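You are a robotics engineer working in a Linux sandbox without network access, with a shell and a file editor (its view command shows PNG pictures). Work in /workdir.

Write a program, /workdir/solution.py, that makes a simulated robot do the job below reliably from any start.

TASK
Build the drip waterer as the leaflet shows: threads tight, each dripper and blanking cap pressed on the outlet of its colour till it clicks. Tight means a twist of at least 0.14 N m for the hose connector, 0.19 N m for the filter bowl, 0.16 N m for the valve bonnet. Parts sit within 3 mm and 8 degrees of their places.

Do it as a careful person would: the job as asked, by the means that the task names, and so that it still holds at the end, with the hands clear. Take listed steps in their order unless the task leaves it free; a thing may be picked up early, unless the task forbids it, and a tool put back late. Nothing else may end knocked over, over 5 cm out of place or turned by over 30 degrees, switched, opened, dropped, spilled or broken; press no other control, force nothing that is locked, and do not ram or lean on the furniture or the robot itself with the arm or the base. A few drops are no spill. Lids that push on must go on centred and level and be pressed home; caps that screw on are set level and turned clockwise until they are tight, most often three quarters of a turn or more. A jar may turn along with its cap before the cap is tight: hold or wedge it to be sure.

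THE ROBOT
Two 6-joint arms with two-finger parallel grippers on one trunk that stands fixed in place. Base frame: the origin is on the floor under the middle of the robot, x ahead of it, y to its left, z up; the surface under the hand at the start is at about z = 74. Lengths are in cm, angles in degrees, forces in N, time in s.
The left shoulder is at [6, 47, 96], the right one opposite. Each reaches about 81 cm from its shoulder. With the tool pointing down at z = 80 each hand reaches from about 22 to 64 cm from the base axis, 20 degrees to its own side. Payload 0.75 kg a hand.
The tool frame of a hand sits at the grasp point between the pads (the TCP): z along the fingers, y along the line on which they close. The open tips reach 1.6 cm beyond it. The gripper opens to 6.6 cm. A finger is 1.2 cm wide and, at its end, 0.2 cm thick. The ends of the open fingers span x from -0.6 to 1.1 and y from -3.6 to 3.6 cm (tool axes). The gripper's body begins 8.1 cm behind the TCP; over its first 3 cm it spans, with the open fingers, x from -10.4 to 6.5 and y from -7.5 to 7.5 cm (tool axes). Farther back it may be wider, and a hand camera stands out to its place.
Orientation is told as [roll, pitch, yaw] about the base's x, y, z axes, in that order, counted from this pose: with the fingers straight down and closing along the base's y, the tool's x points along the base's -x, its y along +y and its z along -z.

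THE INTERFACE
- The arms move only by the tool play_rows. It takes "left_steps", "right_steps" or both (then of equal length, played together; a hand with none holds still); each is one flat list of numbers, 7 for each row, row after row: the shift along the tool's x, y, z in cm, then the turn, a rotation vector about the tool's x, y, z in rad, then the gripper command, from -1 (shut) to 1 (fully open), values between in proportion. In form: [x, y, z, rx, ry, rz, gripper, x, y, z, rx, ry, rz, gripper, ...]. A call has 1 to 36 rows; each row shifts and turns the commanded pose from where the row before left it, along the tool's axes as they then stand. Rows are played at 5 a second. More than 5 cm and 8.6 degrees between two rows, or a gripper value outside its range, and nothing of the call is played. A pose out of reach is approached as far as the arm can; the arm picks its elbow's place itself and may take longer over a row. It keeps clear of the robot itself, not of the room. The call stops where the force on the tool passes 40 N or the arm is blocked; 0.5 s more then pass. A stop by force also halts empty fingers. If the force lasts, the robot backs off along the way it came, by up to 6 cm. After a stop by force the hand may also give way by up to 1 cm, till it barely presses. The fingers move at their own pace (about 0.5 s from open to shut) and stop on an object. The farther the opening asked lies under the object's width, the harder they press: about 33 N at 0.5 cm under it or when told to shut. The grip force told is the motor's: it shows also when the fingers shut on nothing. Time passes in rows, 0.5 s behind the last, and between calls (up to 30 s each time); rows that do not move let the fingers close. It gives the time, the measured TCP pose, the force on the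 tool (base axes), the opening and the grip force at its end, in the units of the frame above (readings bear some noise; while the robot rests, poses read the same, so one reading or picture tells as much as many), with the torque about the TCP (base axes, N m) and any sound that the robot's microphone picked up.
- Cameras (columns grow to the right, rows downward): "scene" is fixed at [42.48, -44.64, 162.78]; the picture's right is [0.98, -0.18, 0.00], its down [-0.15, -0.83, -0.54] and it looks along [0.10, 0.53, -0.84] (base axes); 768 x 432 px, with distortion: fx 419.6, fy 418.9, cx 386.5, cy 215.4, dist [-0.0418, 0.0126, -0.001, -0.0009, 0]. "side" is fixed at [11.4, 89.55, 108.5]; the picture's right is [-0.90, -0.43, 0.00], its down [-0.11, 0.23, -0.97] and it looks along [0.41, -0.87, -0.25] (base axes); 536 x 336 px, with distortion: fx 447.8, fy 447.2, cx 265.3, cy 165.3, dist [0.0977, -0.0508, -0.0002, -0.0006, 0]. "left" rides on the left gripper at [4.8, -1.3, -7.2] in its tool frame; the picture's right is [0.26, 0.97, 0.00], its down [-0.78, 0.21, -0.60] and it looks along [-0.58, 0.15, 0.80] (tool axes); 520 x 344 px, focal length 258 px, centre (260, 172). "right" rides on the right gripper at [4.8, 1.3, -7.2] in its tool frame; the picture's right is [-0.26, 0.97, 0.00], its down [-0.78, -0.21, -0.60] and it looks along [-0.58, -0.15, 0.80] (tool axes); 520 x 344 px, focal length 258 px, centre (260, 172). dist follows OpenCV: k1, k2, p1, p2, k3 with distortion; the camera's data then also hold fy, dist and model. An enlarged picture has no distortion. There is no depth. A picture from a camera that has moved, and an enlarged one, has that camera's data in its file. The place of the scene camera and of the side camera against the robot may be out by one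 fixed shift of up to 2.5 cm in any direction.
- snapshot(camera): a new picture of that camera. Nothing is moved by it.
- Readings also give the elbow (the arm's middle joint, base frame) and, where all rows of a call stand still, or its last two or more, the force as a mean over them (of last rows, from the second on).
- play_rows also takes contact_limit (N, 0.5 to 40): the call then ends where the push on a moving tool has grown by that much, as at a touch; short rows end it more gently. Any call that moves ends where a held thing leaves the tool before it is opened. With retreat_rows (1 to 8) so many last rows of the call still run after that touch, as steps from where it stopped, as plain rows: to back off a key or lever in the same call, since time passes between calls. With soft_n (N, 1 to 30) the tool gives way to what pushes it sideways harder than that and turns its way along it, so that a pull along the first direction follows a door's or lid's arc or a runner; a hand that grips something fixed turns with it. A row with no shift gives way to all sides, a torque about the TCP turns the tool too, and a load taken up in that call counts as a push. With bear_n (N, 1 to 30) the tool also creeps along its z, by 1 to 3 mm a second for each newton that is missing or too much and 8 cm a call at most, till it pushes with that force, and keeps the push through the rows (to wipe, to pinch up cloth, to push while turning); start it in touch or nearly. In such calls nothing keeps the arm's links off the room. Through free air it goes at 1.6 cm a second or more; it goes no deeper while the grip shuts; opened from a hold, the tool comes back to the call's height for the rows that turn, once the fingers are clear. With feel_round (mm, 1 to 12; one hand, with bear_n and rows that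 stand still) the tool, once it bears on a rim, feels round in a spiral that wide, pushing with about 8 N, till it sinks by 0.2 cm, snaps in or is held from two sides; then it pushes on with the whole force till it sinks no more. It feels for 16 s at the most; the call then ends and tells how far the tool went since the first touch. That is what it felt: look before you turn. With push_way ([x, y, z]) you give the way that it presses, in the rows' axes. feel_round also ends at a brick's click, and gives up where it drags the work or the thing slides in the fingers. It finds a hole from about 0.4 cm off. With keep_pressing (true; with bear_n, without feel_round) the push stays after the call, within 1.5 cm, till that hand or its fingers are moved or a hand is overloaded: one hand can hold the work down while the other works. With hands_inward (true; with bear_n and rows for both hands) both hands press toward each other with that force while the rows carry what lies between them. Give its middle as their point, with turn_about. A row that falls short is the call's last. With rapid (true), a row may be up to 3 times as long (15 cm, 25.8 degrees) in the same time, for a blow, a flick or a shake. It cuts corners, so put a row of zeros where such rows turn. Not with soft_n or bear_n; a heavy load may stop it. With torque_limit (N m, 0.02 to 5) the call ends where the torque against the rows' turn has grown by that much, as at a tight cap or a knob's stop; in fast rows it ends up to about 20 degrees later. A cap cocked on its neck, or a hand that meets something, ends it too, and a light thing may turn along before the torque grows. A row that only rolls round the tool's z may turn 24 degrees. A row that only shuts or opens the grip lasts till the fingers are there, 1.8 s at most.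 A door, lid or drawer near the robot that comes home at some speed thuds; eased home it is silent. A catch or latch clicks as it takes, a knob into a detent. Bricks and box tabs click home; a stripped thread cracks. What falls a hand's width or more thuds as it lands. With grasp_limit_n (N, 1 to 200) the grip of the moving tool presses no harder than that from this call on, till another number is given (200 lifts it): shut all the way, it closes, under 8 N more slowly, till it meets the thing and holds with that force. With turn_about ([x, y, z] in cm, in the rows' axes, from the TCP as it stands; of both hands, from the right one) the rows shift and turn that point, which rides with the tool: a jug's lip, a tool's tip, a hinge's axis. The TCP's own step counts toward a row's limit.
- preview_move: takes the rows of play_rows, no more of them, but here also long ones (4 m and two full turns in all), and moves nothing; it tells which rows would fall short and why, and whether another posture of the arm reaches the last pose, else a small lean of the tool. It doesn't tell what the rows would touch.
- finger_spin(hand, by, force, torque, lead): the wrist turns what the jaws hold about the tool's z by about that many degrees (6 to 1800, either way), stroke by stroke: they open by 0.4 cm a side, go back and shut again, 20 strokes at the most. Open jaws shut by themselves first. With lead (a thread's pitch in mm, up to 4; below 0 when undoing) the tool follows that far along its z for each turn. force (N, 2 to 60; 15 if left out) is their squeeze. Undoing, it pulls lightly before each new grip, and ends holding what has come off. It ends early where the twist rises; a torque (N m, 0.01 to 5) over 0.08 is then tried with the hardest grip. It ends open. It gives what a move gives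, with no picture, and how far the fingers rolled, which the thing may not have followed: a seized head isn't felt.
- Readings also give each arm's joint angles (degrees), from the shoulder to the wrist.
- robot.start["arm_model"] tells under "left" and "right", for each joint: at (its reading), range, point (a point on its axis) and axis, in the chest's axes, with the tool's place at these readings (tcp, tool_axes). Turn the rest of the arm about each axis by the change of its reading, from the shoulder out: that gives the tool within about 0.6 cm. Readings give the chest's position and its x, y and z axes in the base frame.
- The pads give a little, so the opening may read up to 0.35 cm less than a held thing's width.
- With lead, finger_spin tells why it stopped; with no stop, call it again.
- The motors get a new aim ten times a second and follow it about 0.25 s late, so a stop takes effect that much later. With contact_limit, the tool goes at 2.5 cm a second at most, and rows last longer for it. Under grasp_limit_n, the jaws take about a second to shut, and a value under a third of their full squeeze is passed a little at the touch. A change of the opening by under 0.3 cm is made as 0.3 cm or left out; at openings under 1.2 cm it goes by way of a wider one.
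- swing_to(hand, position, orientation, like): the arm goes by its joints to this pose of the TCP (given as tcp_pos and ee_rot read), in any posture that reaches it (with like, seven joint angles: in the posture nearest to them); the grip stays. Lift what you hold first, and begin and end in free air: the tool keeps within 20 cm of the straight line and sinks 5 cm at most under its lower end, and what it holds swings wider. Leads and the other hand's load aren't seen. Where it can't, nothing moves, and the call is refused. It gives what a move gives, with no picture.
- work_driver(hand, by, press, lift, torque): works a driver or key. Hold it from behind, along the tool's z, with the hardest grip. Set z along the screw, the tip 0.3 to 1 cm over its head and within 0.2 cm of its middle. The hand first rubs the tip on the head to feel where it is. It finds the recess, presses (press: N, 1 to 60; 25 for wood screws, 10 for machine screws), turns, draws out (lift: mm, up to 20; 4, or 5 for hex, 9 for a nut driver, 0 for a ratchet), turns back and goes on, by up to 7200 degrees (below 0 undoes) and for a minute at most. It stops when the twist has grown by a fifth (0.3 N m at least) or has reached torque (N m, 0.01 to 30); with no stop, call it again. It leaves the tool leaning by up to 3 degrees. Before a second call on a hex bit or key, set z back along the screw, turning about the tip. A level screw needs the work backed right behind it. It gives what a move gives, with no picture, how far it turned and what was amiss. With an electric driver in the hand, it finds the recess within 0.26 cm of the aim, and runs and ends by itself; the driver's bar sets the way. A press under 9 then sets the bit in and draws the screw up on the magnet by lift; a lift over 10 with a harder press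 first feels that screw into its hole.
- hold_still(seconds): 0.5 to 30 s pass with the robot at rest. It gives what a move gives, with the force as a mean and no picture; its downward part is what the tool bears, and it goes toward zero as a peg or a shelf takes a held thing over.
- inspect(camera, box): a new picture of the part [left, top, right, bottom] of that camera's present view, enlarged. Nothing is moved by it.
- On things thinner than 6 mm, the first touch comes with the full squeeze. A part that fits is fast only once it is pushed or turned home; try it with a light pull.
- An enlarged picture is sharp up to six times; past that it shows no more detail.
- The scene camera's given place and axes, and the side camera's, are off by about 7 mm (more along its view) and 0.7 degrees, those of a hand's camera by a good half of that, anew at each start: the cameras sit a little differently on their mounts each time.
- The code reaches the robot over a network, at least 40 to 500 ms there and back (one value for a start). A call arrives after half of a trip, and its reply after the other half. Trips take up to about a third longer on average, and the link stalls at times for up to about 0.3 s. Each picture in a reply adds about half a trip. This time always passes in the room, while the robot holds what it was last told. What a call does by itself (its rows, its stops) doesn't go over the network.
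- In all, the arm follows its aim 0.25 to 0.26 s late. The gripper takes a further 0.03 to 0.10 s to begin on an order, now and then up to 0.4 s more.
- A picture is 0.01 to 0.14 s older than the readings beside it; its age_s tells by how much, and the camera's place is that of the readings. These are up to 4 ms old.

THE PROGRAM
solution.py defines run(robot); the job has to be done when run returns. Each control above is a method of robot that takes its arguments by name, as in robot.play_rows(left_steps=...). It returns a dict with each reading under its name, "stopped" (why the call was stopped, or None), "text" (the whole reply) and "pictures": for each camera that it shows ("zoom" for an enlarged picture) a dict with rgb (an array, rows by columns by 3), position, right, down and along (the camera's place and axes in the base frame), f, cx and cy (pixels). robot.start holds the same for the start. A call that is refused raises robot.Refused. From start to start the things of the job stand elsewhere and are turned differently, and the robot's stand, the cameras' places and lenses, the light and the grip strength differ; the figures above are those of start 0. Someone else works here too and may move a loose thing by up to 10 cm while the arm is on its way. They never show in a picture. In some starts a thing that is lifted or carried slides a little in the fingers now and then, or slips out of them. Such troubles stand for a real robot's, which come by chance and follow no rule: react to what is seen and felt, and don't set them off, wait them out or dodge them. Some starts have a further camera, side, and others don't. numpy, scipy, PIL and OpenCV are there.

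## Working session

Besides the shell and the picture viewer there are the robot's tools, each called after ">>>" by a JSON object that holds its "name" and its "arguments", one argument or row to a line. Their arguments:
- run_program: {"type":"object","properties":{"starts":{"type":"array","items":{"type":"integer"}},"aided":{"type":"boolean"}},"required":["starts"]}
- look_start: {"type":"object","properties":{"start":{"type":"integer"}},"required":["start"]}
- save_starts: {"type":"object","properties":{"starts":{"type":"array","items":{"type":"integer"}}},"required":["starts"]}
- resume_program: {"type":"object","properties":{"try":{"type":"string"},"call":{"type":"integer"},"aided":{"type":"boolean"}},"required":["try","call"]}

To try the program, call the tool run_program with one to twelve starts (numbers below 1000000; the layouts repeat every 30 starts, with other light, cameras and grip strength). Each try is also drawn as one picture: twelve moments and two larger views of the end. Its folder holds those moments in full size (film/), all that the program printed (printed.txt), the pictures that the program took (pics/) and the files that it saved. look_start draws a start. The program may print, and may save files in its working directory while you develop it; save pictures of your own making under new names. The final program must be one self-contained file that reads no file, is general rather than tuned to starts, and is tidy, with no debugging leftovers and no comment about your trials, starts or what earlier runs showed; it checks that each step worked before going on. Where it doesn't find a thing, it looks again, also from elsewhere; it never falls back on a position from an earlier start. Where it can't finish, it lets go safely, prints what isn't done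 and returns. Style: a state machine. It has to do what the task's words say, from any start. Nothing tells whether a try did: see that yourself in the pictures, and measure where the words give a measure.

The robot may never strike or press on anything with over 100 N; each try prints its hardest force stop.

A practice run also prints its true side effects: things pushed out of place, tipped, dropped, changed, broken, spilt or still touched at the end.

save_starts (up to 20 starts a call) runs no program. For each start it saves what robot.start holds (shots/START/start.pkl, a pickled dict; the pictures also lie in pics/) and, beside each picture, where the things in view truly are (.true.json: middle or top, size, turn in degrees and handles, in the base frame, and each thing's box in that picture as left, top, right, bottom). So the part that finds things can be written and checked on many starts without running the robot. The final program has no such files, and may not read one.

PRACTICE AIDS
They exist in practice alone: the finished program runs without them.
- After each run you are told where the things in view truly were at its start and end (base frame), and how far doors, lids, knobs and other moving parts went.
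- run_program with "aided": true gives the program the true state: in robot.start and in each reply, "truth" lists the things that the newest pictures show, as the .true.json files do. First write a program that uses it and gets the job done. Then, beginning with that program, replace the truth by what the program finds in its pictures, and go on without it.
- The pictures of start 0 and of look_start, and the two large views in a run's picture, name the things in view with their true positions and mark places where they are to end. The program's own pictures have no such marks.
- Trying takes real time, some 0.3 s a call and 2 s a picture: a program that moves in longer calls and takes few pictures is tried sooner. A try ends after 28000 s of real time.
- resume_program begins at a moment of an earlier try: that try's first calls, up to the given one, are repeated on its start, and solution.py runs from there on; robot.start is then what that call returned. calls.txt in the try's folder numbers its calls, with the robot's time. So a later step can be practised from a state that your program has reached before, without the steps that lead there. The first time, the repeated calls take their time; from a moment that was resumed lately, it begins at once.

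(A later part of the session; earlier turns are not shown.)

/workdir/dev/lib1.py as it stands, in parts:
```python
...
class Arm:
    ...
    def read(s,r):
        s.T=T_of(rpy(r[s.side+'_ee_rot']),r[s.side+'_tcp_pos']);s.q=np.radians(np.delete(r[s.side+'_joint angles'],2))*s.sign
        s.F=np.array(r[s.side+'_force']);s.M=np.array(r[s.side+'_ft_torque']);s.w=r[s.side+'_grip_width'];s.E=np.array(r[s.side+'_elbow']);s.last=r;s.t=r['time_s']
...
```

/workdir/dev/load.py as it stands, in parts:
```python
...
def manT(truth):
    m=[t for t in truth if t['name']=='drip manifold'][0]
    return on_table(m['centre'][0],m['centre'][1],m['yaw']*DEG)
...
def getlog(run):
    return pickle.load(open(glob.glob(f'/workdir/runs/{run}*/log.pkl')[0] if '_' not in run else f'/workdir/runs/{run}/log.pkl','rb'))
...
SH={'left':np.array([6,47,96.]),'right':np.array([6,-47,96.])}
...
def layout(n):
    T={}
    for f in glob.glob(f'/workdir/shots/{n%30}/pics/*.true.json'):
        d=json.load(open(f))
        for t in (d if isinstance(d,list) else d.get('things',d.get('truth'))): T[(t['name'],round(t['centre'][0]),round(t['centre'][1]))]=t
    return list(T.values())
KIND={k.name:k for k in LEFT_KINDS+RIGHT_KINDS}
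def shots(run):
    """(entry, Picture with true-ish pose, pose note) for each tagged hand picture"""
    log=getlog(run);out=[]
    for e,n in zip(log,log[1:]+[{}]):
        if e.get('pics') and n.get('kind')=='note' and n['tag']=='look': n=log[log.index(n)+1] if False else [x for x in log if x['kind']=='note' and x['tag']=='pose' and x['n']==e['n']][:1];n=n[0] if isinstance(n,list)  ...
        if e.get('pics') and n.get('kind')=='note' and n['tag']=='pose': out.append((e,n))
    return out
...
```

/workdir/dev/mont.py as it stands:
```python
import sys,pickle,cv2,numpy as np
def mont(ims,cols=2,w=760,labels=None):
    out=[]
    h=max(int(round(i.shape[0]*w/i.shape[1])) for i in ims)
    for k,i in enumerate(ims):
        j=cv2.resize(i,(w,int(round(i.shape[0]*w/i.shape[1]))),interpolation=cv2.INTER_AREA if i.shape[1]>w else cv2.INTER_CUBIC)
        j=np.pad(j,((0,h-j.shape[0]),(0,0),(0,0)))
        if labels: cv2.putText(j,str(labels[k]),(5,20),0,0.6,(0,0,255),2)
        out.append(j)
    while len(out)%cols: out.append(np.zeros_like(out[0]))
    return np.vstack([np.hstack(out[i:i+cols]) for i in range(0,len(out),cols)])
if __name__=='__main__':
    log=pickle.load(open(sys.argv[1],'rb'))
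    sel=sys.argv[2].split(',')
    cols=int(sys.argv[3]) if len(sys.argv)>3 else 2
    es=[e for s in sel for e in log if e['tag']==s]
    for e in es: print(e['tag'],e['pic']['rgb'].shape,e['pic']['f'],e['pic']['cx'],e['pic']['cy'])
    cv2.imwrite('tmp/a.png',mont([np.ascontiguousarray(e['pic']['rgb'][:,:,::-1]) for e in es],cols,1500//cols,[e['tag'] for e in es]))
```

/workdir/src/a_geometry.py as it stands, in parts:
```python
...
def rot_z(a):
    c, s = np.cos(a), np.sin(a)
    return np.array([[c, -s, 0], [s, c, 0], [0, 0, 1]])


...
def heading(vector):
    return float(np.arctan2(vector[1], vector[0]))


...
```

```bash
cd /workdir && sed -n 291,530p src/h_job.py; for f in dev/harness.py dev/trace.py dev/truth_eyes.py dev/load.py; do echo "### $f"; cat $f; done
```

```text
        self.measure_manifold(CALIBRATION_VIEWS[0::4])
        return self.choose

    def approach(self):
        """Comes over the part in two stages, and looks at it each time."""
        self.count("approaches", 70, "the parts can't be taken")
        arm, part, kind = self.use(self.arm_for(self.part.kind)), self.part, self.part.kind
        arm.opening = FULL_OPENING
        arm.travel(overlook(arm, self.place @ self.grip))
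        before = [(other, other.middle) for other in self.room.loose]
        found = self.see_parts(arm.photograph())
        if not any(other.kind is kind and norm(other.middle - part.middle) < 0.5 for other in found):
            self.room.loose = [other for other in self.room.loose if other is not part]
            return self.choose
        if any(other not in self.room.loose or norm(other.middle - middle) > 1.2 for other, middle in before):
            return self.choose
        self.place[:3, 3] = part.pose[:3, 3]
        near = shifted(self.place @ self.grip, (kind.height - kind.tips + 0.8) * UP)
        arm.opening = 2 * kind.radius + 1.4
        arm.slide(arm.raised(near, arm.pose[2, 3] - 2), near)
        seen = self.see_standing(arm.photograph(), kind, self.place, 0.35)
        if seen is None:
            self.room.loose.remove(part)
            return self.choose
        self.place[:3, 3] = np.append(seen[:2, 3], TABLE + np.clip(seen[2, 3] - TABLE, -0.3, 0.3))
        return self.take

    def take(self):
        """Grips the part and lifts it."""
        arm, kind, pose = self.arm, self.part.kind, self.place @ self.grip
        arm.settle(shifted(pose, (kind.height - kind.tips + 0.7) * UP), across=0.08)
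        arm.sink_to(pose[2, 3])
        arm.set_fingers(0, kind.squeeze)
        self.room.loose.remove(self.part)
        if abs(arm.width - 2 * kind.radius) > 0.45:
            arm.set_fingers(2 * kind.radius + 1.4)
            return self.choose
        held = inverse(arm.pose) @ self.place
        held[1, 3] = 0
        self.held = self.grasped = inverse(arm.camera) @ frame(inverse(self.grip)[:3, :3], held[:3, 3])
        arm.lift(2.5)
        return self.set_down if self.step is None else self.carry

    def set_down(self):
        """Stands the held part on a free spot of the table."""
        arm, part, self.step = self.arm, self.part, None
        self.see_held()
        spots = free_spots(arm, self.room, part)
        for spot in spots if self.spot is None else [self.spot, *spots]:
            place = stance(arm, self.room, spot, inverse(arm.camera @ self.held), arm.width + 0.9)[1]
            if place is not None:
                arm.travel(shifted(self.holding(spot, heading(place[:, 0])), 2.5 * UP))
                self.see_held()
                goal = self.holding(spot, heading(place[:, 0]))
                arm.settle(shifted(goal, 1.0 * UP), across=0.4)
                arm.sink_to(goal[2, 3] - 0.05)
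                foot = (arm.pose @ arm.camera @ self.held)[:2, 3]
                part.pose, part.moved, self.spot = on_table(*foot), True, None
                self.let_go()
                self.room.loose.append(part)
                return self.choose
        raise GiveUp("there is no room to set down the " + part.kind.name)

    def carry(self):
        """Brings the held part over its seat."""
        arm, step, self.spot = self.arm, self.step, None
        self.count(("carries", step), 6, "the " + step.kind.name + " can't be brought to its place")
        seat = apply(self.room.manifold, (*step.seat[:2], step.rest))
        place = stance(arm, self.room, seat, inverse(arm.camera @ self.held), arm.width + 0.7,
                       step.clear - step.rest + 3)[1]
        if place is None:
            return self.set_down
        self.place = place
        arm.travel(self.holding(seat + (step.clear - step.rest + 1.5) * UP, heading(place[:, 0])))
        self.calibration.relocate(self.room.manifold, 0.15, 0.4 * DEG)
        self.sighted = False
        return self.align

    def align(self):
        """Sets the part's foot just over its seat, by eye; a snug part starts where the combing begins."""
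        arm, step = self.arm, self.step
        outward = self.room.manifold[:3, :3].T @ rot_z(arm.bearing(arm.pose[:3, 3]))[:, 0]
        aim = np.append(step.seat[:2], step.clear + 0.4) - 0.75 * step.combing * outward
        for attempt in range(5):
            if not self.see_held():
                return self.set_down
            if not self.sighted:
                return self.look_wider
            goal = self.holding(apply(self.room.manifold, aim), heading(self.place[:, 0]))
            miss = self.foot() - aim
            if attempt and norm(miss[:2]) < 0.08 + 0.015 * attempt and abs(miss[2]) < 0.3:
                break
            if self.room.clearance(apply(shifted(goal, (step.rest - aim[2]) * UP), gripper_points(round(arm.width, 1)))) < 0.1:
                return self.set_down
            arm.settle(goal, (arm.camera @ self.held)[:3, 3], across=0.07, tries=5)
        return self.insert

    def look_wider(self):
        """Looks for the manifold from higher up; where it has gone, sets the part down and searches."""
        self.count("lost", 8, "the manifold can't be seen")
        for _ in range(2):
            self.arm.lift(4.5)
            self.see_held()
            if self.sighted:
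                return self.align
        self.set_down()
        return self.relocate

    def insert(self):
        """Lowers the part lightly onto its seat and checks that it went in."""
        arm, step = self.arm, self.step
        arm.snapped = False
        floor = arm.pose[2, 3] - self.foot()[2]
        if step.clear > step.entry:
            arm.sink_to(floor + step.entry + 0.35)
        inside = max(step.entry - 0.27, step.rest + 0.15)
        if step.combing:
            arm.comb((arm.camera @ self.held)[:3, 3], TABLE + inside, step.combing)
        else:
            arm.feel_down(floor + max(step.entry - 0.6, step.rest - 0.1))
        if self.foot()[2] < inside:
            arm.sink_to(floor + step.rest)
        self.see_held()
        if self.foot()[2] > step.rest + 0.35 and not arm.snapped:
            tries = self.count(("inserts", step), 8, "the " + step.kind.name + " doesn't go in")
            step.combing = min(0.24 + 0.04 * tries, 0.36)
            arm.lift(step.clear + 1.2 - self.foot()[2])
            return self.align
        self.let_go(step.kind.height - step.kind.tips + 1)
        return self.press if step.clicks else self.screw if step.twist else self.check

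    def press(self):
        """Presses the part down with the finger tips till it clicks."""
        arm, step, kind = self.arm, self.step, self.step.kind
        if arm.snapped:
            return self.check
        self.count(("presses", step), 4, "the " + kind.name + " doesn't click")
        axes = self.place[:3, :3] @ self.grip[:3, :3]
        corner = np.array([0.45 if angle_between(axes[:, 2], -UP) > 4 * DEG else 0.0, 0.0, TIP])
        touch = frame(axes, apply(self.room.manifold, step.seat) + (kind.levels[2] + 0.1) * UP - axes @ corner)
        hover = shifted(touch, (kind.height - kind.levels[2] + 0.7) * UP)
        arm.set_fingers(0.9 if kind is CAP else 1.2, 10)
        arm.settle(hover, corner, across=0.07, tries=6)
        arm.sink_to(touch[2, 3] + 0.3)
        with contextlib.suppress(Dropped, Obstructed):
            arm.feel_down(touch[2, 3] - 0.15)
            arm.press_home(corner)
        arm.unload()
        arm.lift(hover[2, 3] + 0.8 - arm.pose[2, 3])
        return self.check if arm.snapped else self.press

    def screw(self):
        """Turns the part clockwise, stroke by stroke, till it is tight."""
        arm, step, kind = self.arm, self.step, self.step.kind
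        strokes = plan_strokes(arm, self.room, apply(self.room.manifold, step.seat), kind)
        if strokes is None:
            raise GiveUp("the " + kind.name + " can't be turned")
        seated, first, last = strokes
        opening, slack, turned = 2 * kind.radius + 0.6, step.rest - step.seat[2], 0.0
        arm.opening = opening + 0.3
        hover = shifted(seated, (slack + kind.height - kind.tips + 0.7) * UP)
        arm.swing(shifted(hover, 1.5 * UP))
        arm.settle(hover, across=0.06)
        while turned < 4.6 * 2 * np.pi:
            arm.sink_to(seated[2, 3] + slack * max(1 - turned / (6 * np.pi), 0))
            arm.set_fingers(0, FULL_SQUEEZE)
            if abs(arm.width - 2 * kind.radius) > 0.45:
                break
            begin, stroke = arm.joints[5], last - arm.joints[5]
            free = arm.push(-slack * stroke / (6 * np.pi) * UP, roll=stroke, roll_step=8 * DEG, torque_limit=0.17)
            tight = (not free or arm.twist > 0.6 * step.twist) and self.tighten(last + 6 * DEG)
            turned += arm.joints[5] - begin
            arm.set_fingers(opening)
            if tight:
                arm.lift(kind.height - kind.tips + 1)
                return self.check
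            arm.push((0, 0, 0), roll=first - arm.aim[5])
        raise GiveUp("the " + kind.name + " doesn't get tight")

    def tighten(self, last):
        """Turns on in small steps while the twist keeps up; tells whether the part is tight."""
        arm, low, high = self.arm, 0, 0
        while arm.joints[5] < last and low < 4 and high < 2:
            high = high + 1 if arm.twist > self.step.twist else 0
            low = low + 1 if arm.twist < 0.45 * self.step.twist else 0
            if high < 2:
                arm.push((0, 0, 0), roll=(0.7 if high else 3) * DEG)
        return high == 2

    def check(self):
        """Looks whether the part sits at its place."""
        step, picture = self.step, self.arm.photograph()
        self.room.mounted.append((step.kind, step.seat))
        self.calibration.relocate(self.room.manifold, 0.4, 1.2 * DEG)
        self.see_manifold(picture)
        seat = self.room.manifold @ frame(None, step.seat)
        seen = self.see_standing(picture, step.kind, seat, 0.4)
        self.seen = None if seen is None else (inverse(seat) @ seen)[:3, 3]
        self.steps.remove(step)
        return self.choose

    def after_drop(self):
        """Goes on without the part that has slipped out."""
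        self.count("drops", 8, "parts keep slipping from the fingers")
        self.held = None
        self.arm.rise()
        return self.choose

    def after_bump(self):
        """Backs off from whatever stopped the arm."""
        self.count("bumps", 10, "the arm keeps being stopped")
        if self.held is None:
            self.arm.set_fingers(max(self.arm.opening, self.arm.width + 0.6))
        self.arm.rise()
        if self.held is not None:
            return self.set_down
        return self.calibrate if self.steps is None else self.relocate

    def finish(self):
        """Takes the hands clear."""
        for arm in self.arms:
            arm.park()

    def give_up(self, reason):
        """Lets go safely and tells what isn't done."""
        print("Not finished: %s. Not done: %s." % (
            reason, ", ".join(step.kind.name for step in self.steps) if self.steps else "all steps"))
        with contextlib.suppress(Dropped, Obstructed, GiveUp, self.robot.Refused):
            if self.held is not None:
                self.set_down()
            self.arm.set_fingers(max(self.arm.opening, self.arm.width + 0.6))
            self.finish()


def run(robot):
    Job(robot).run()
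### dev/harness.py

# ================================================================ DEV HARNESS
import pickle, time, traceback
np.set_printoptions(precision=2, suppress=True, linewidth=220)
LOG = []
def note(tag, **kw): LOG.append(dict(kind='note', tag=tag, n=SPY.count, **kw))
def extra(r): return [l for l in r['text'].split('\n') if not l.startswith(('left_','right_','chest','time','left joints','right joints'))]
class Spy:
    def __init__(s, robot):
        s.r = robot; s.start = robot.start; s.Refused = robot.Refused; s.count = 0; s.truth = robot.start.get('truth'); s.tag=''; s.time=0
    def __getattr__(s, name):
        f = getattr(s.r, name)
        def call(**kw):
            r = f(**kw); s.count += 1; s.time=r.get('time_s',s.time)
            if r.get('truth'): s.truth = r['truth']
            pics = {k: {**p, 'rgb': cv2.imencode('.png', np.ascontiguousarray(p['rgb']))[1]} for k, p in (r.get('pictures') or {}).items()}
            LOG.append(dict(kind=name, n=s.count, tag=s.tag, kw={k: v for k, v in kw.items()}, r={k: v for k, v in r.items() if k != 'pictures'}, pics=pics))
            return r
        return call
def manT(truth):
    m = [t for t in truth if t['name'] == 'drip manifold'][0]
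    return on_table(m['centre'][0], m['centre'][1], m['yaw'] * DEG)
def thing(name, truth=None):
    return [t for t in (truth or SPY.truth) if t['name'] == name]
def zoom_on(cam, X, half, tag):
    c = cams()[cam]; d = np.array(X, float) - c['position']; z = d @ c['along']
    u = c['cx'] + c['f'] * (d @ c['right']) / z; v = c['cy'] + c['f'] * (d @ c['down']) / z; h = half * c['f'] / z
    H, W = c['rgb'].shape[:2]; u = np.clip(u, h * 1.6, W - h * 1.6); v = np.clip(v, h, H - h)
    SPY.tag = tag; r = SPY.inspect(camera=cam, box=[int(u - 1.6 * h), int(v - h), int(u + 1.6 * h), int(v + h)]); SPY.tag = ''
    return r
def run(robot):
    global SPY
    SPY = Spy(robot)
    try: main(SPY)
    except Exception: traceback.print_exc()
    finally: pickle.dump(LOG, open('log.pkl', 'wb'))
import base64, zlib, io
class _P(pickle.Pickler):
    def persistent_id(s, o):
        if o is SPY: return 'spy'
        if isinstance(o, Kind): return 'kind:' + o.name
        if isinstance(o, type) and globals().get(o.__name__) is o and o.__module__ == Spy.__module__: return o.__name__
class _U(pickle.Unpickler):
    def persistent_load(s, i): return SPY if i == 'spy' else [k for k in LEFT_KINDS + RIGHT_KINDS if k.name == i[5:]][0] if i.startswith('kind:') else globals()[i]
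def checkpoint(tag, obj):
    b = io.BytesIO(); _P(b).dump(obj); LOG.append(dict(kind='check', tag=tag, n=SPY.count, blob=base64.b64encode(zlib.compress(b.getvalue())).decode(), truth=SPY.truth, cams=cams()))
def cams(): return globals().get('CAMS') or {k: {**p, 'rgb': np.zeros(p['rgb'].shape[:2] + (0,))} for k, p in SPY.start['pictures'].items()}
def restore():
    SPY.count = RESUME['n']; SPY.truth = pickle.loads(RESUME['truth']); globals()['CAMS'] = pickle.loads(RESUME['cams'])
    return _U(io.BytesIO(zlib.decompress(base64.b64decode(RESUME['blob'])))).load()
### dev/trace.py
# ---- tracing
def _where(job, name):
    ts = [t for t in (SPY.truth or []) if t['name'] == name]
    return ts
def P(*a):
    with open('trace.txt', 'a') as f: print('%4d %3d' % (SPY.time, SPY.count), *a, file=f)
    if str(a[0]) in ('!!', 'LYING'): print('%d' % SPY.count, ' '.join(map(str, a))[:110], flush=True)
def _wrap_state(name):
    f = getattr(Job, name)
    def g(self):
        SPY.tag = name + ' ' + (self.part.kind.name if self.part else ''); SPY.job = self
        if name in CHECK: checkpoint(SPY.tag, (self, name))
        try: nxt = f(self)
        except (Dropped, Obstructed, GiveUp, SPY.Refused) as e: P('!!', SPY.tag, type(e).__name__, str(e)[:110]); raise
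        info = ''
        if name == 'choose' and nxt.__name__ == 'approach': info = '%s -> %s tilt %d az %d at %s' % (self.part.kind.name, 'seat' if self.step else self.spot[:2], angle_between(self.grip[:3, 2], -UP) / DEG + .5, wrap(heading(self.place[:, 0]) - self.arm_for(self.part.kind).bearing(self.place[:3, 3])) / DEG, self.place[:2, 3])
        if name == 'take' and self.held is not None: info = 'w %.2f held-plan %s' % (self.arm.width, (self.grip @ self.arm.camera @ self.held)[:3, 3])
        if name in ('align', 'insert') and self.held is not None and self.step: H = self.grip @ self.arm.camera @ self.held; info = 'foot %s inhand %s %s F %s' % (self.foot() - np.append(self.step.seat[:2], self.step.rest), H[:3, 3], (H[:2, 2] / DEG).round(1), self.arm.force.round())
        if name == 'check': info = 'seen %s' % getattr(self, 'seen', '')
        if name in ('relocate', 'calibrate'): info = 'M %s %.1f lack %.1f' % (self.room.manifold[:2, 3], heading(self.room.manifold[:, 0]) / DEG, reach_lacking(self.room.manifold, self.arms, [s.seat for s in self.steps]))
        P(name, '>', nxt.__name__ if nxt else None, info, *SAY); SAY.clear()
        if STOP(self, name): return None
        return nxt
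    g.__name__ = name; setattr(Job, name, g)
SAY = []; CHECK = ('choose', 'align', 'insert', 'press', 'screw', 'check', 'after_drop', 'after_bump'); STOP = lambda job, name: False
for _n in 'calibrate survey choose pull relocate approach take set_down carry align look_wider insert press screw check after_drop after_bump finish'.split() + globals().get('MORE_STATES', []):
    if hasattr(Job, _n): _wrap_state(_n)
_photo = Arm.photograph
def _photograph(self, box=None):
    p = _photo(self, box); note('pose', side=self.side, pose=self.pose, cam=self.camera, w=self.width, M=SPY.job.room.manifold, mounted=[(k.name, s) for k, s in SPY.job.room.mounted]); return p
Arm.photograph = _photograph
_fit = fit_part
def fit_part(picture, kind, guess, modes):
    T, s = _fit(picture, kind, guess, modes)
    if modes is not globals().get('_QUIET'): note('fit', kind_=kind.name, guess=guess, modes=modes, T=T, s=s, cam=picture.pose); SAY.append('s%.2f' % s)
    return T, s
_fm = fit_manifold
def fit_manifold(*a, **k):
    r = _fm(*a, **k); SAY.append('m%d/%d' % r[2:]); return r
_settle = Arm.settle
def _st(self, goal, point=(0, 0, 0), **k):
    n = SPY.count; _settle(self, goal, point, **k); SAY.append('set%d:%.2f' % (SPY.count - n, norm(self.miss(goal, point)[:2])))
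Arm.settle = _st
_bear = Arm.bear
def _b(self, f):
    try: _bear(self, f)
    finally: SAY.append('F%d/%d%s' % (self.force[2], norm(self.force[:2]), '*' * self.snapped))
Arm.bear = _b
_comb = Arm.comb
def _c(self, point, level, width):
    n = SPY.count; f0 = SPY.job.foot() - SPY.job.step.seat; _comb(self, point, level, width); f1 = SPY.job.foot() - SPY.job.step.seat
    R = rot_z(heading(SPY.job.room.manifold[:, 0]) - self.bearing(self.pose[:3, 3])); SAY.append('comb%d %s>%s' % (SPY.count - n - 1, R @ f0, R @ f1))
Arm.comb = _c
_push = Arm.push
def _p(self, *a, **k):
    r = _push(self, *a, **k)
    if k.get('roll', 0) > 0: SAY.append('%s%.2f' % ('|' if 'torque_limit' in k else '', self.twist) + ('' if r else '!'))
    return r
Arm.push = _p
def main(robot):
    if 'RESUME' in globals():
        job, name = restore(); job.arm.update({**job.arm.reply}); state = getattr(job, name); job.calibrate, first = (lambda: (job.__dict__.pop('calibrate'), state)[1]), 0
        SPY.job = job; job.run()
    else: job = SPY.job = Job(robot); job.run()
    print('left:', len(job.steps), {k: v for k, v in job.counts.items() if isinstance(k, str)})
### dev/truth_eyes.py
KIND = {k.name: k for k in LEFT_KINDS + RIGHT_KINDS}
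def outlet_kinds(rings): return [DRIPPERS['blue'], CAP, DRIPPERS['yellow'], CAP, DRIPPERS['green'], DRIPPERS['red']]
def find_parts(picture, room, kinds):
    job = SPY.job; out = []
    if not hasattr(job, 'X'): job.X = shifted(np.eye(4), room.manifold[:3, 3] - manT(SPY.start['truth'])[:3, 3])
    for t in SPY.truth:
        if t['name'] in KIND and t['foot_top_z'][0] < 74.5:
            if t['tilt'] > 20: P('LYING', t); raise GiveUp('lying')
            arm = job.arms[t['name'] not in [k.name for k in LEFT_KINDS]]; sh = arm.shoulder[:2]; m = manT(SPY.start['truth'])[:2, 3] - sh
            a = heading(m + job.X[:2, 3]) - heading(m); c = rot_z(a)[:2, :2] @ (np.array(t['centre'][:2]) - sh) + sh
            if picture.shows(picture.project(apply(inverse(picture.pose), t['centre']))): out.append(Loose(KIND[t['name']], on_table(*c), 1))
    return out
### dev/load.py
import glob,pickle,sys,time
import numpy as np
np.set_printoptions(precision=2,suppress=True,linewidth=220)
for _f in sorted(glob.glob('/workdir/src/*.py')): exec(compile(open(_f).read(),_f,'exec'))
sys.path.insert(0,'/workdir/dev')
from mont import mont
def manT(truth):
    m=[t for t in truth if t['name']=='drip manifold'][0]
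    return on_table(m['centre'][0],m['centre'][1],m['yaw']*DEG)
def dots(im,px,col,k=1,r=1):
    for p in np.reshape(px,(-1,2)):
        if np.all(np.abs(p)<5000): cv2.circle(im,tuple(np.int32(np.round(((p+.5)*k-.5)*8))),int(r*8),col,-1,cv2.LINE_AA,3)
def bgr(p,k=1,g=1):
    im=cv2.resize(p.rgb[:,:,::-1],None,fx=k,fy=k,interpolation=cv2.INTER_CUBIC)
    return np.ascontiguousarray((255*(im/255.)**g).astype(np.uint8))
def plot(series,w=500,h=330,title=''):
    im=np.full((h,w,3),255,np.uint8);A=np.vstack([np.c_[x,y] for x,y in series]);lo,hi=A.min(0),A.max(0);lo,hi=lo-.05*(hi-lo)-1e-9,hi+.05*(hi-lo)+1e-9
    P=lambda a:np.c_[(a[:,0]-lo[0])/(hi[0]-lo[0])*w,(hi[1]-a[:,1])/(hi[1]-lo[1])*h]
    o=P(np.zeros((1,2)))[0].clip(-9,5000).astype(int);cv2.line(im,(o[0],0),(o[0],h),(200,200,200));cv2.line(im,(0,o[1]),(w,o[1]),(200,200,200))
    cols=[(255,0,0),(0,160,0),(0,0,255),(200,0,200),(0,160,200),(200,160,0),(0,0,0),(120,120,120)]
    for k,(x,y) in enumerate(series): dots(im,P(np.c_[x,y]),cols[k%8],r=2)
    cv2.putText(im,f'{title} x[{lo[0]:.2f},{hi[0]:.2f}] y[{lo[1]:.2f},{hi[1]:.2f}]',(3,14),0,.45,(0,0,0));cv2.rectangle(im,(0,0),(w-1,h-1),(0,0,0));return im
def getlog(run):
    return pickle.load(open(glob.glob(f'/workdir/runs/{run}*/log.pkl')[0] if '_' not in run else f'/workdir/runs/{run}/log.pkl','rb'))
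def pdata(e):
    p=list(e['pics'].values())[0];return {**p,'rgb':cv2.imdecode(p['rgb'],1)}
def readT(r,side): return frame(Rotation.from_euler('xyz',r[side+'_ee_rot'],degrees=True).as_matrix()@TOOL_DOWN,r[side+'_tcp_pos'])
SH={'left':np.array([6,47,96.]),'right':np.array([6,-47,96.])}
def save(ims,cols=3,w=500,labels=None,name='a'): cv2.imwrite(f'/workdir/tmp/{name}.png',mont(ims,cols,w,labels))
import base64,zlib,io
class _U(pickle.Unpickler):
    def persistent_load(s,i): return None if i=='spy' else KIND[i[5:]] if i.startswith('kind:') else globals()[i]
def unblob(e): return _U(io.BytesIO(zlib.decompress(base64.b64decode(e['blob'])))).load()
import json
def layout(n):
    T={}
    for f in glob.glob(f'/workdir/shots/{n%30}/pics/*.true.json'):
        d=json.load(open(f))
        for t in (d if isinstance(d,list) else d.get('things',d.get('truth'))): T[(t['name'],round(t['centre'][0]),round(t['centre'][1]))]=t
    return list(T.values())
KIND={k.name:k for k in LEFT_KINDS+RIGHT_KINDS}
def shots(run):
    """(entry, Picture with true-ish pose, pose note) for each tagged hand picture"""
    log=getlog(run);out=[]
    for e,n in zip(log,log[1:]+[{}]):
        if e.get('pics') and n.get('kind')=='note' and n['tag']=='look': n=log[log.index(n)+1] if False else [x for x in log if x['kind']=='note' and x['tag']=='pose' and x['n']==e['n']][:1];n=n[0] if isinstance(n,list) and n else (n or {})
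        if e.get('pics') and n.get('kind')=='note' and n['tag']=='pose': out.append((e,n))
    return out
def picture_of(e,n):
    p=Picture(pdata(e));p.pose=n['pose']@n['cam']
    for side in(-1,1): p.hide(apply(inverse(n['cam']),(FINGER+(0,n['w']/2,0))*(1,side,1)),0.02)
    return p
def overlay(p,kind,pose,size=390,marks=True,half=None):
    c=apply(pose,[0,0,kind.height/2]);u=p.project(c);h=(half or np.hypot(kind.radius,kind.height/2)*1.15)*p.f/c[2];k=size/(2*h)
    A=np.array([[k,0,size/2-k*u[0]],[0,k,size/2-k*u[1]]]);im=cv2.warpAffine(p.rgb[:,:,::-1],A,(size,size),flags=cv2.INTER_CUBIC)
    pts,_=visible_edges(p,kind,pose);dots(im,p.project(apply(pose,pts))@A[:,:2].T+A[:,2],(255,0,255),r=1)
    return im
```

```bash
cd /workdir && ls runs | tail -60 | tr '\n' ' '; du -sh runs; df -h . | tail -1; cat dev/mont.py dev/show.py; python3 - <<'E'
exec(open('dev/load.py').read())
import collections
log=getlog('025_start12')
c=collections.Counter(e['tag'].split(' ')[0] for e in log if e.get('pics'))
print(c)
e=[e for e in log if e.get('pics') and e['tag'].startswith('survey')][0]
print(e['r']['truth'][:3])
E
```

```text
003_start10 004_start10 005_start1 005_start10 005_start14 005_start2 006_start16 006_start2 006_start25 006_start28 007_start0 008_start0 009_start2 010_start2 010_start26 011_start2 011_start26 012_start26 013_start26 014_start26 015_start26 016_start26 017_start14 017_start7 018_start14 019_start14 020_start14 020_start2 021_start14 021_start2 021_start26 021_start5 022_start11 022_start2 022_start26 022_start8 023_start11 023_start2 023_start26 023_start8 024_start0 024_start1 024_start10 024_start3 024_start4 024_start6 024_start7 024_start9 025_start12 025_start13 025_start15 025_start16 025_start17 025_start18 025_start21 025_start24 025_start34 025_start37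 2.8G	runs
/dev/vda        252G  4.3G   77G   6% /
import sys,pickle,cv2,numpy as np
def mont(ims,cols=2,w=760,labels=None):
    out=[]
    h=max(int(round(i.shape[0]*w/i.shape[1])) for i in ims)
    for k,i in enumerate(ims):
        j=cv2.resize(i,(w,int(round(i.shape[0]*w/i.shape[1]))),interpolation=cv2.INTER_AREA if i.shape[1]>w else cv2.INTER_CUBIC)
        j=np.pad(j,((0,h-j.shape[0]),(0,0),(0,0)))
        if labels: cv2.putText(j,str(labels[k]),(5,20),0,0.6,(0,0,255),2)
        out.append(j)
    while len(out)%cols: out.append(np.zeros_like(out[0]))
    return np.vstack([np.hstack(out[i:i+cols]) for i in range(0,len(out),cols)])
if __name__=='__main__':
    log=pickle.load(open(sys.argv[1],'rb'))
    sel=sys.argv[2].split(',')
    cols=int(sys.argv[3]) if len(sys.argv)>3 else 2
    es=[e for s in sel for e in log if e['tag']==s]
    for e in es: print(e['tag'],e['pic']['rgb'].shape,e['pic']['f'],e['pic']['cx'],e['pic']['cy'])
    cv2.imwrite('tmp/a.png',mont([np.ascontiguousarray(e['pic']['rgb'][:,:,::-1]) for e in es],cols,1500//cols,[e['tag'] for e in es]))
exec(open('/workdir/dev/load.py').read())
import re
log=getlog(sys.argv[1]);es=[e for e in log if e.get('pics')]
sel=sys.argv[2]
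if re.fullmatch(r'[\d,\-]+',sel):
    ns=[];
    for p in sel.split(','):
        a=p.split('-');ns+=list(range(int(a[0]),int(a[-1])+1))
    es=[e for e in es if e['n'] in ns]
else: es=[e for e in es if re.search(sel,e['tag'])]
cols=int(sys.argv[3]) if len(sys.argv)>3 else 3;es=es[:int(sys.argv[4]) if len(sys.argv)>4 else 12]
save([np.ascontiguousarray(pdata(e)['rgb'][:,:,::-1]) for e in es],cols,1560//cols,[f"{e['n']} {e['tag']}" for e in es])
Counter({'align': 41, 'approach': 30, 'calibrate': 19, 'insert': 13, 'check': 12, 'survey': 8, 'set_down': 4, 'relocate': 3, 'pull': 1})
[{'name': 'drip manifold', 'centre': [52.3, 8.5, 77.5], 'size': [35.0, 12.5, 7.0], 'yaw': -80.0, 'tilt': 0, 'foot_top_z': [74.0, 81.0]}, {'name': 'filter screen', 'centre': [44.2, 40.4, 76.6], 'size': [2.8, 2.8, 5.2], 'yaw': -91.0, 'tilt': 0, 'foot_top_z': [74.0, 79.2]}, {'name': 'valve piston', 'centre': [60.8, 38.7, 75.7], 'size': [1.8, 1.8, 3.4], 'yaw': -105.0, 'tilt': 0, 'foot_top_z': [74.0, 77.4]}]
```

```bash
cd /workdir && rm -f tmp/a.png && python3 dev/show.py 025_start12 survey 3 9
```

```text
(no output)
```

View /workdir/tmp/a.png

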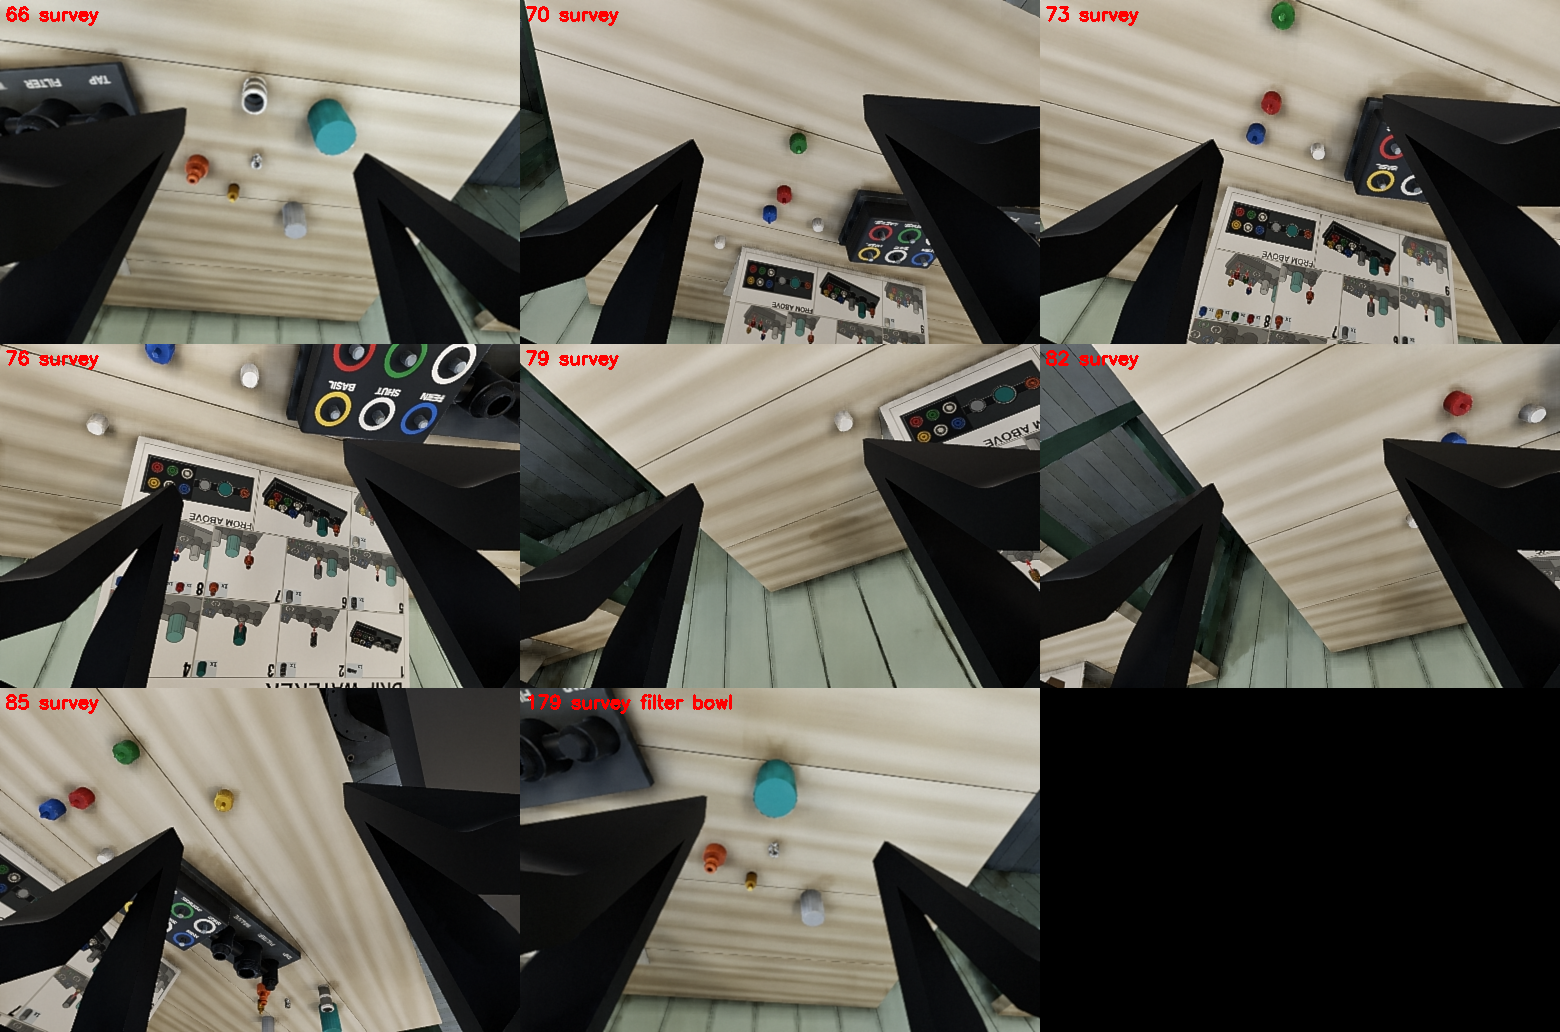

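```bash
cd /workdir && cat > dev/dataset.py <<'E'
# labelled pictures: survey/approach pictures with the standing parts in the calibrated frame
exec(open('/workdir/dev/load.py').read())
import os
os.makedirs('/workdir/data',exist_ok=True)
for run in sorted(os.listdir('/workdir/runs')):
    if run[:3]<sys.argv[1] or os.path.exists(f'/workdir/data/{run}.pkl') or not os.path.exists(f'/workdir/runs/{run}/log.pkl'): continue
    S=shots(run);out=[];X=None;M0=None
    lay=layout(int(run.split('start')[1]));M0=manT(lay)
    for e,n in S:
        if X is None and e['tag'].startswith('survey'): X=n['M'][:3,3]-M0[:3,3]
    if X is None: continue
    for e,n in S:
        if not e['r'].get('truth'): continue
        parts=[]
        sh=SH[n['side']][:2];m=M0[:2,3]-sh;a=heading(m+X[:2])-heading(m)
        for t in e['r']['truth']:
            if t['name'] in KIND:
                c=rot_z(a)[:2,:2]@(np.array(t['centre'][:2])-sh)+sh
                parts.append(dict(name=t['name'],c=np.append(c,t['centre'][2]),tilt=t['tilt'],foot=t['foot_top_z'][0]))
        out.append(dict(e=dict(pics=e['pics'],tag=e['tag'],n=e['n']),n=n,parts=parts,run=run,leaflet=[t for t in e['r']['truth'] if 'leaflet' in t['name']]))
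    pickle.dump(out,open(f'/workdir/data/{run}.pkl','wb'));print(run,len(out),X[:2],end='; ')
E
python3 dev/dataset.py 022; du -sh data; python3 - <<'E'
exec(open('/workdir/dev/load.py').read())
for n in range(0,30,3):
    print([ (t['centre'],t['size'],t['yaw'],t['tilt']) for t in layout(n) if 'leaflet' in t['name']][:1], max(t['centre'][0] for t in layout(n) if t['name'] in KIND))
E
```

```text
022_start11 106 [-0.05 -0.17]; 022_start2 48 [0.31 0.18]; 022_start26 94 [0.1  0.27]; 022_start8 106 [ 0.04 -0.05]; 023_start11 146 [0.08 0.11]; 023_start2 39 [0.34 0.21]; 023_start26 109 [0.1  0.25]; 023_start8 66 [ 0.03 -0.1 ]; 024_start0 113 [ 0.37 -0.67]; 024_start1 103 [0.08 0.75]; 024_start10 111 [ 0.06 -0.12]; 024_start3 89 [-0.35  0.35]; 024_start4 76 [0.33 0.15]; 024_start6 88 [ 0.15 -0.32]; 024_start7 142 [0.46 0.48]; 024_start9 113 [0.38 0.66]; 025_start12 131 [-0.12  0.45]; 025_start13 133 [ 0.84 -0.92]; 025_start15 133 [ 0.05 -0.06]; 025_start16 119 [0.58 0.17]; 025_start17 116 [0.11 0.72]; 025_start18 87 [-0.06  0.3 ]; 025_start21 156 [-0.27 -0.07]; 025_start24 125 [-0.35  0.79]; 025_start34 111 [ 0.36 -0.13]; 025_start37 105 [0.46 0.51]; 691M	data
[] 63.7
[] 68.0
[] 62.6
[] 66.2
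[] 68.7
[] 66.4
[] 67.7
[] 76.9
[] 68.4
[] 70.5
```

```bash
cd /workdir && python3 - <<'E'
exec(open('/workdir/dev/load.py').read())
print(glob.glob('shots/0/pics/*'))
d=json.load(open('shots/0/pics/000_scene.true.json'));print(type(d), d if isinstance(d,dict) and len(str(d))<1500 else str(d)[:900])
for r in ['024_start0','024_start7','025_start21','025_start13','025_start17','024_start1']:
    D=pickle.load(open(f'data/{r}.pkl','rb'));print(r,[x['leaflet'] for x in D if x['leaflet']][:1])
E
grep -h leaflet runs/024_start0/*.txt | head -3 | cut -c1-300
```

```text
['shots/0/pics/000_scene.png', 'shots/0/pics/000_left.json', 'shots/0/pics/000_left.png', 'shots/0/pics/000_side.true.json', 'shots/0/pics/000_scene.json', 'shots/0/pics/000_scene.true.json', 'shots/0/pics/000_right.true.json', 'shots/0/pics/000_right.png', 'shots/0/pics/000_left.true.json', 'shots/0/pics/000_side.json', 'shots/0/pics/000_right.json', 'shots/0/pics/000_side.png']
<class 'dict'> {'time_s': 0.0, 'things': [{'name': 'drip manifold', 'centre': [60.4, 11.3, 77.5], 'size': [35.0, 12.5, 7.0], 'yaw': -96.0, 'tilt': 0, 'foot_top_z': [74.0, 81.0], 'box': [381, 144, 447, 269]}, {'name': 'filter screen', 'centre': [62.0, 33.5, 76.6], 'size': [2.8, 2.8, 5.2], 'yaw': -111.0, 'tilt': 0, 'foot_top_z': [74.0, 79.2], 'box': [395, 127, 405, 147]}, {'name': 'valve piston', 'centre': [45.7, 31.0, 75.7], 'size': [1.8, 1.8, 3.4], 'yaw': -78.0, 'tilt': 0, 'foot_top_z': [74.0, 77.4], 'box': [341, 150, 348, 161]}, {'name': 'valve spring', 'centre': [50.6, 36.2, 75.0], 'size': [1.5, 1.5, 2.0], 'yaw': -69.0, 'tilt': 0, 'foot_top_z': [74.0, 76.0], 'box': [357, 136, 362, 145]}, {'name': 'filter bowl', 'centre': [41.0, 45.9, 77.1], 'size': [4.8, 4.8, 6.2], 'yaw': -83.0, 'tilt': 0, 'foot_top_z': [74.0, 80.2], 'box': [311, 103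, 331, 130]}, {'name': 'valve bonnet', 'centre': [52.0, 49.7, 76.5],
024_start0 [[{'name': 'drip waterer leaflet', 'centre': [84.6, 0.4, 87.3], 'size': [42.0, 19.3, 26.5], 'yaw': -80.0, 'tilt': 0, 'foot_top_z': [74.0, 100.5]}]]
024_start7 [[{'name': 'drip waterer leaflet', 'centre': [86.9, 15.2, 87.3], 'size': [42.0, 19.3, 26.5], 'yaw': -98.0, 'tilt': 0, 'foot_top_z': [74.0, 100.5]}]]
025_start21 [[{'name': 'drip waterer leaflet', 'centre': [89.4, 8.7, 87.3], 'size': [42.0, 19.3, 26.5], 'yaw': -105.0, 'tilt': 0, 'foot_top_z': [74.0, 100.5]}]]
025_start13 [[{'name': 'drip waterer leaflet', 'centre': [85.0, 25.8, 87.3], 'size': [42.0, 19.3, 26.5], 'yaw': -97.0, 'tilt': 0, 'foot_top_z': [74.0, 100.5]}]]
025_start17 [[{'name': 'drip waterer leaflet', 'centre': [84.6, 14.5, 87.3], 'size': [42.0, 19.3, 26.5], 'yaw': -79.0, 'tilt': 0, 'foot_top_z': [74.0, 100.5]}]]
024_start1 [[{'name': 'drip waterer leaflet', 'centre': [81.6, 6.2, 87.3], 'size': [42.0, 19.3, 26.5], 'yaw': -107.0, 'tilt': 0, 'foot_top_z': [74.0, 100.5]}]]
```

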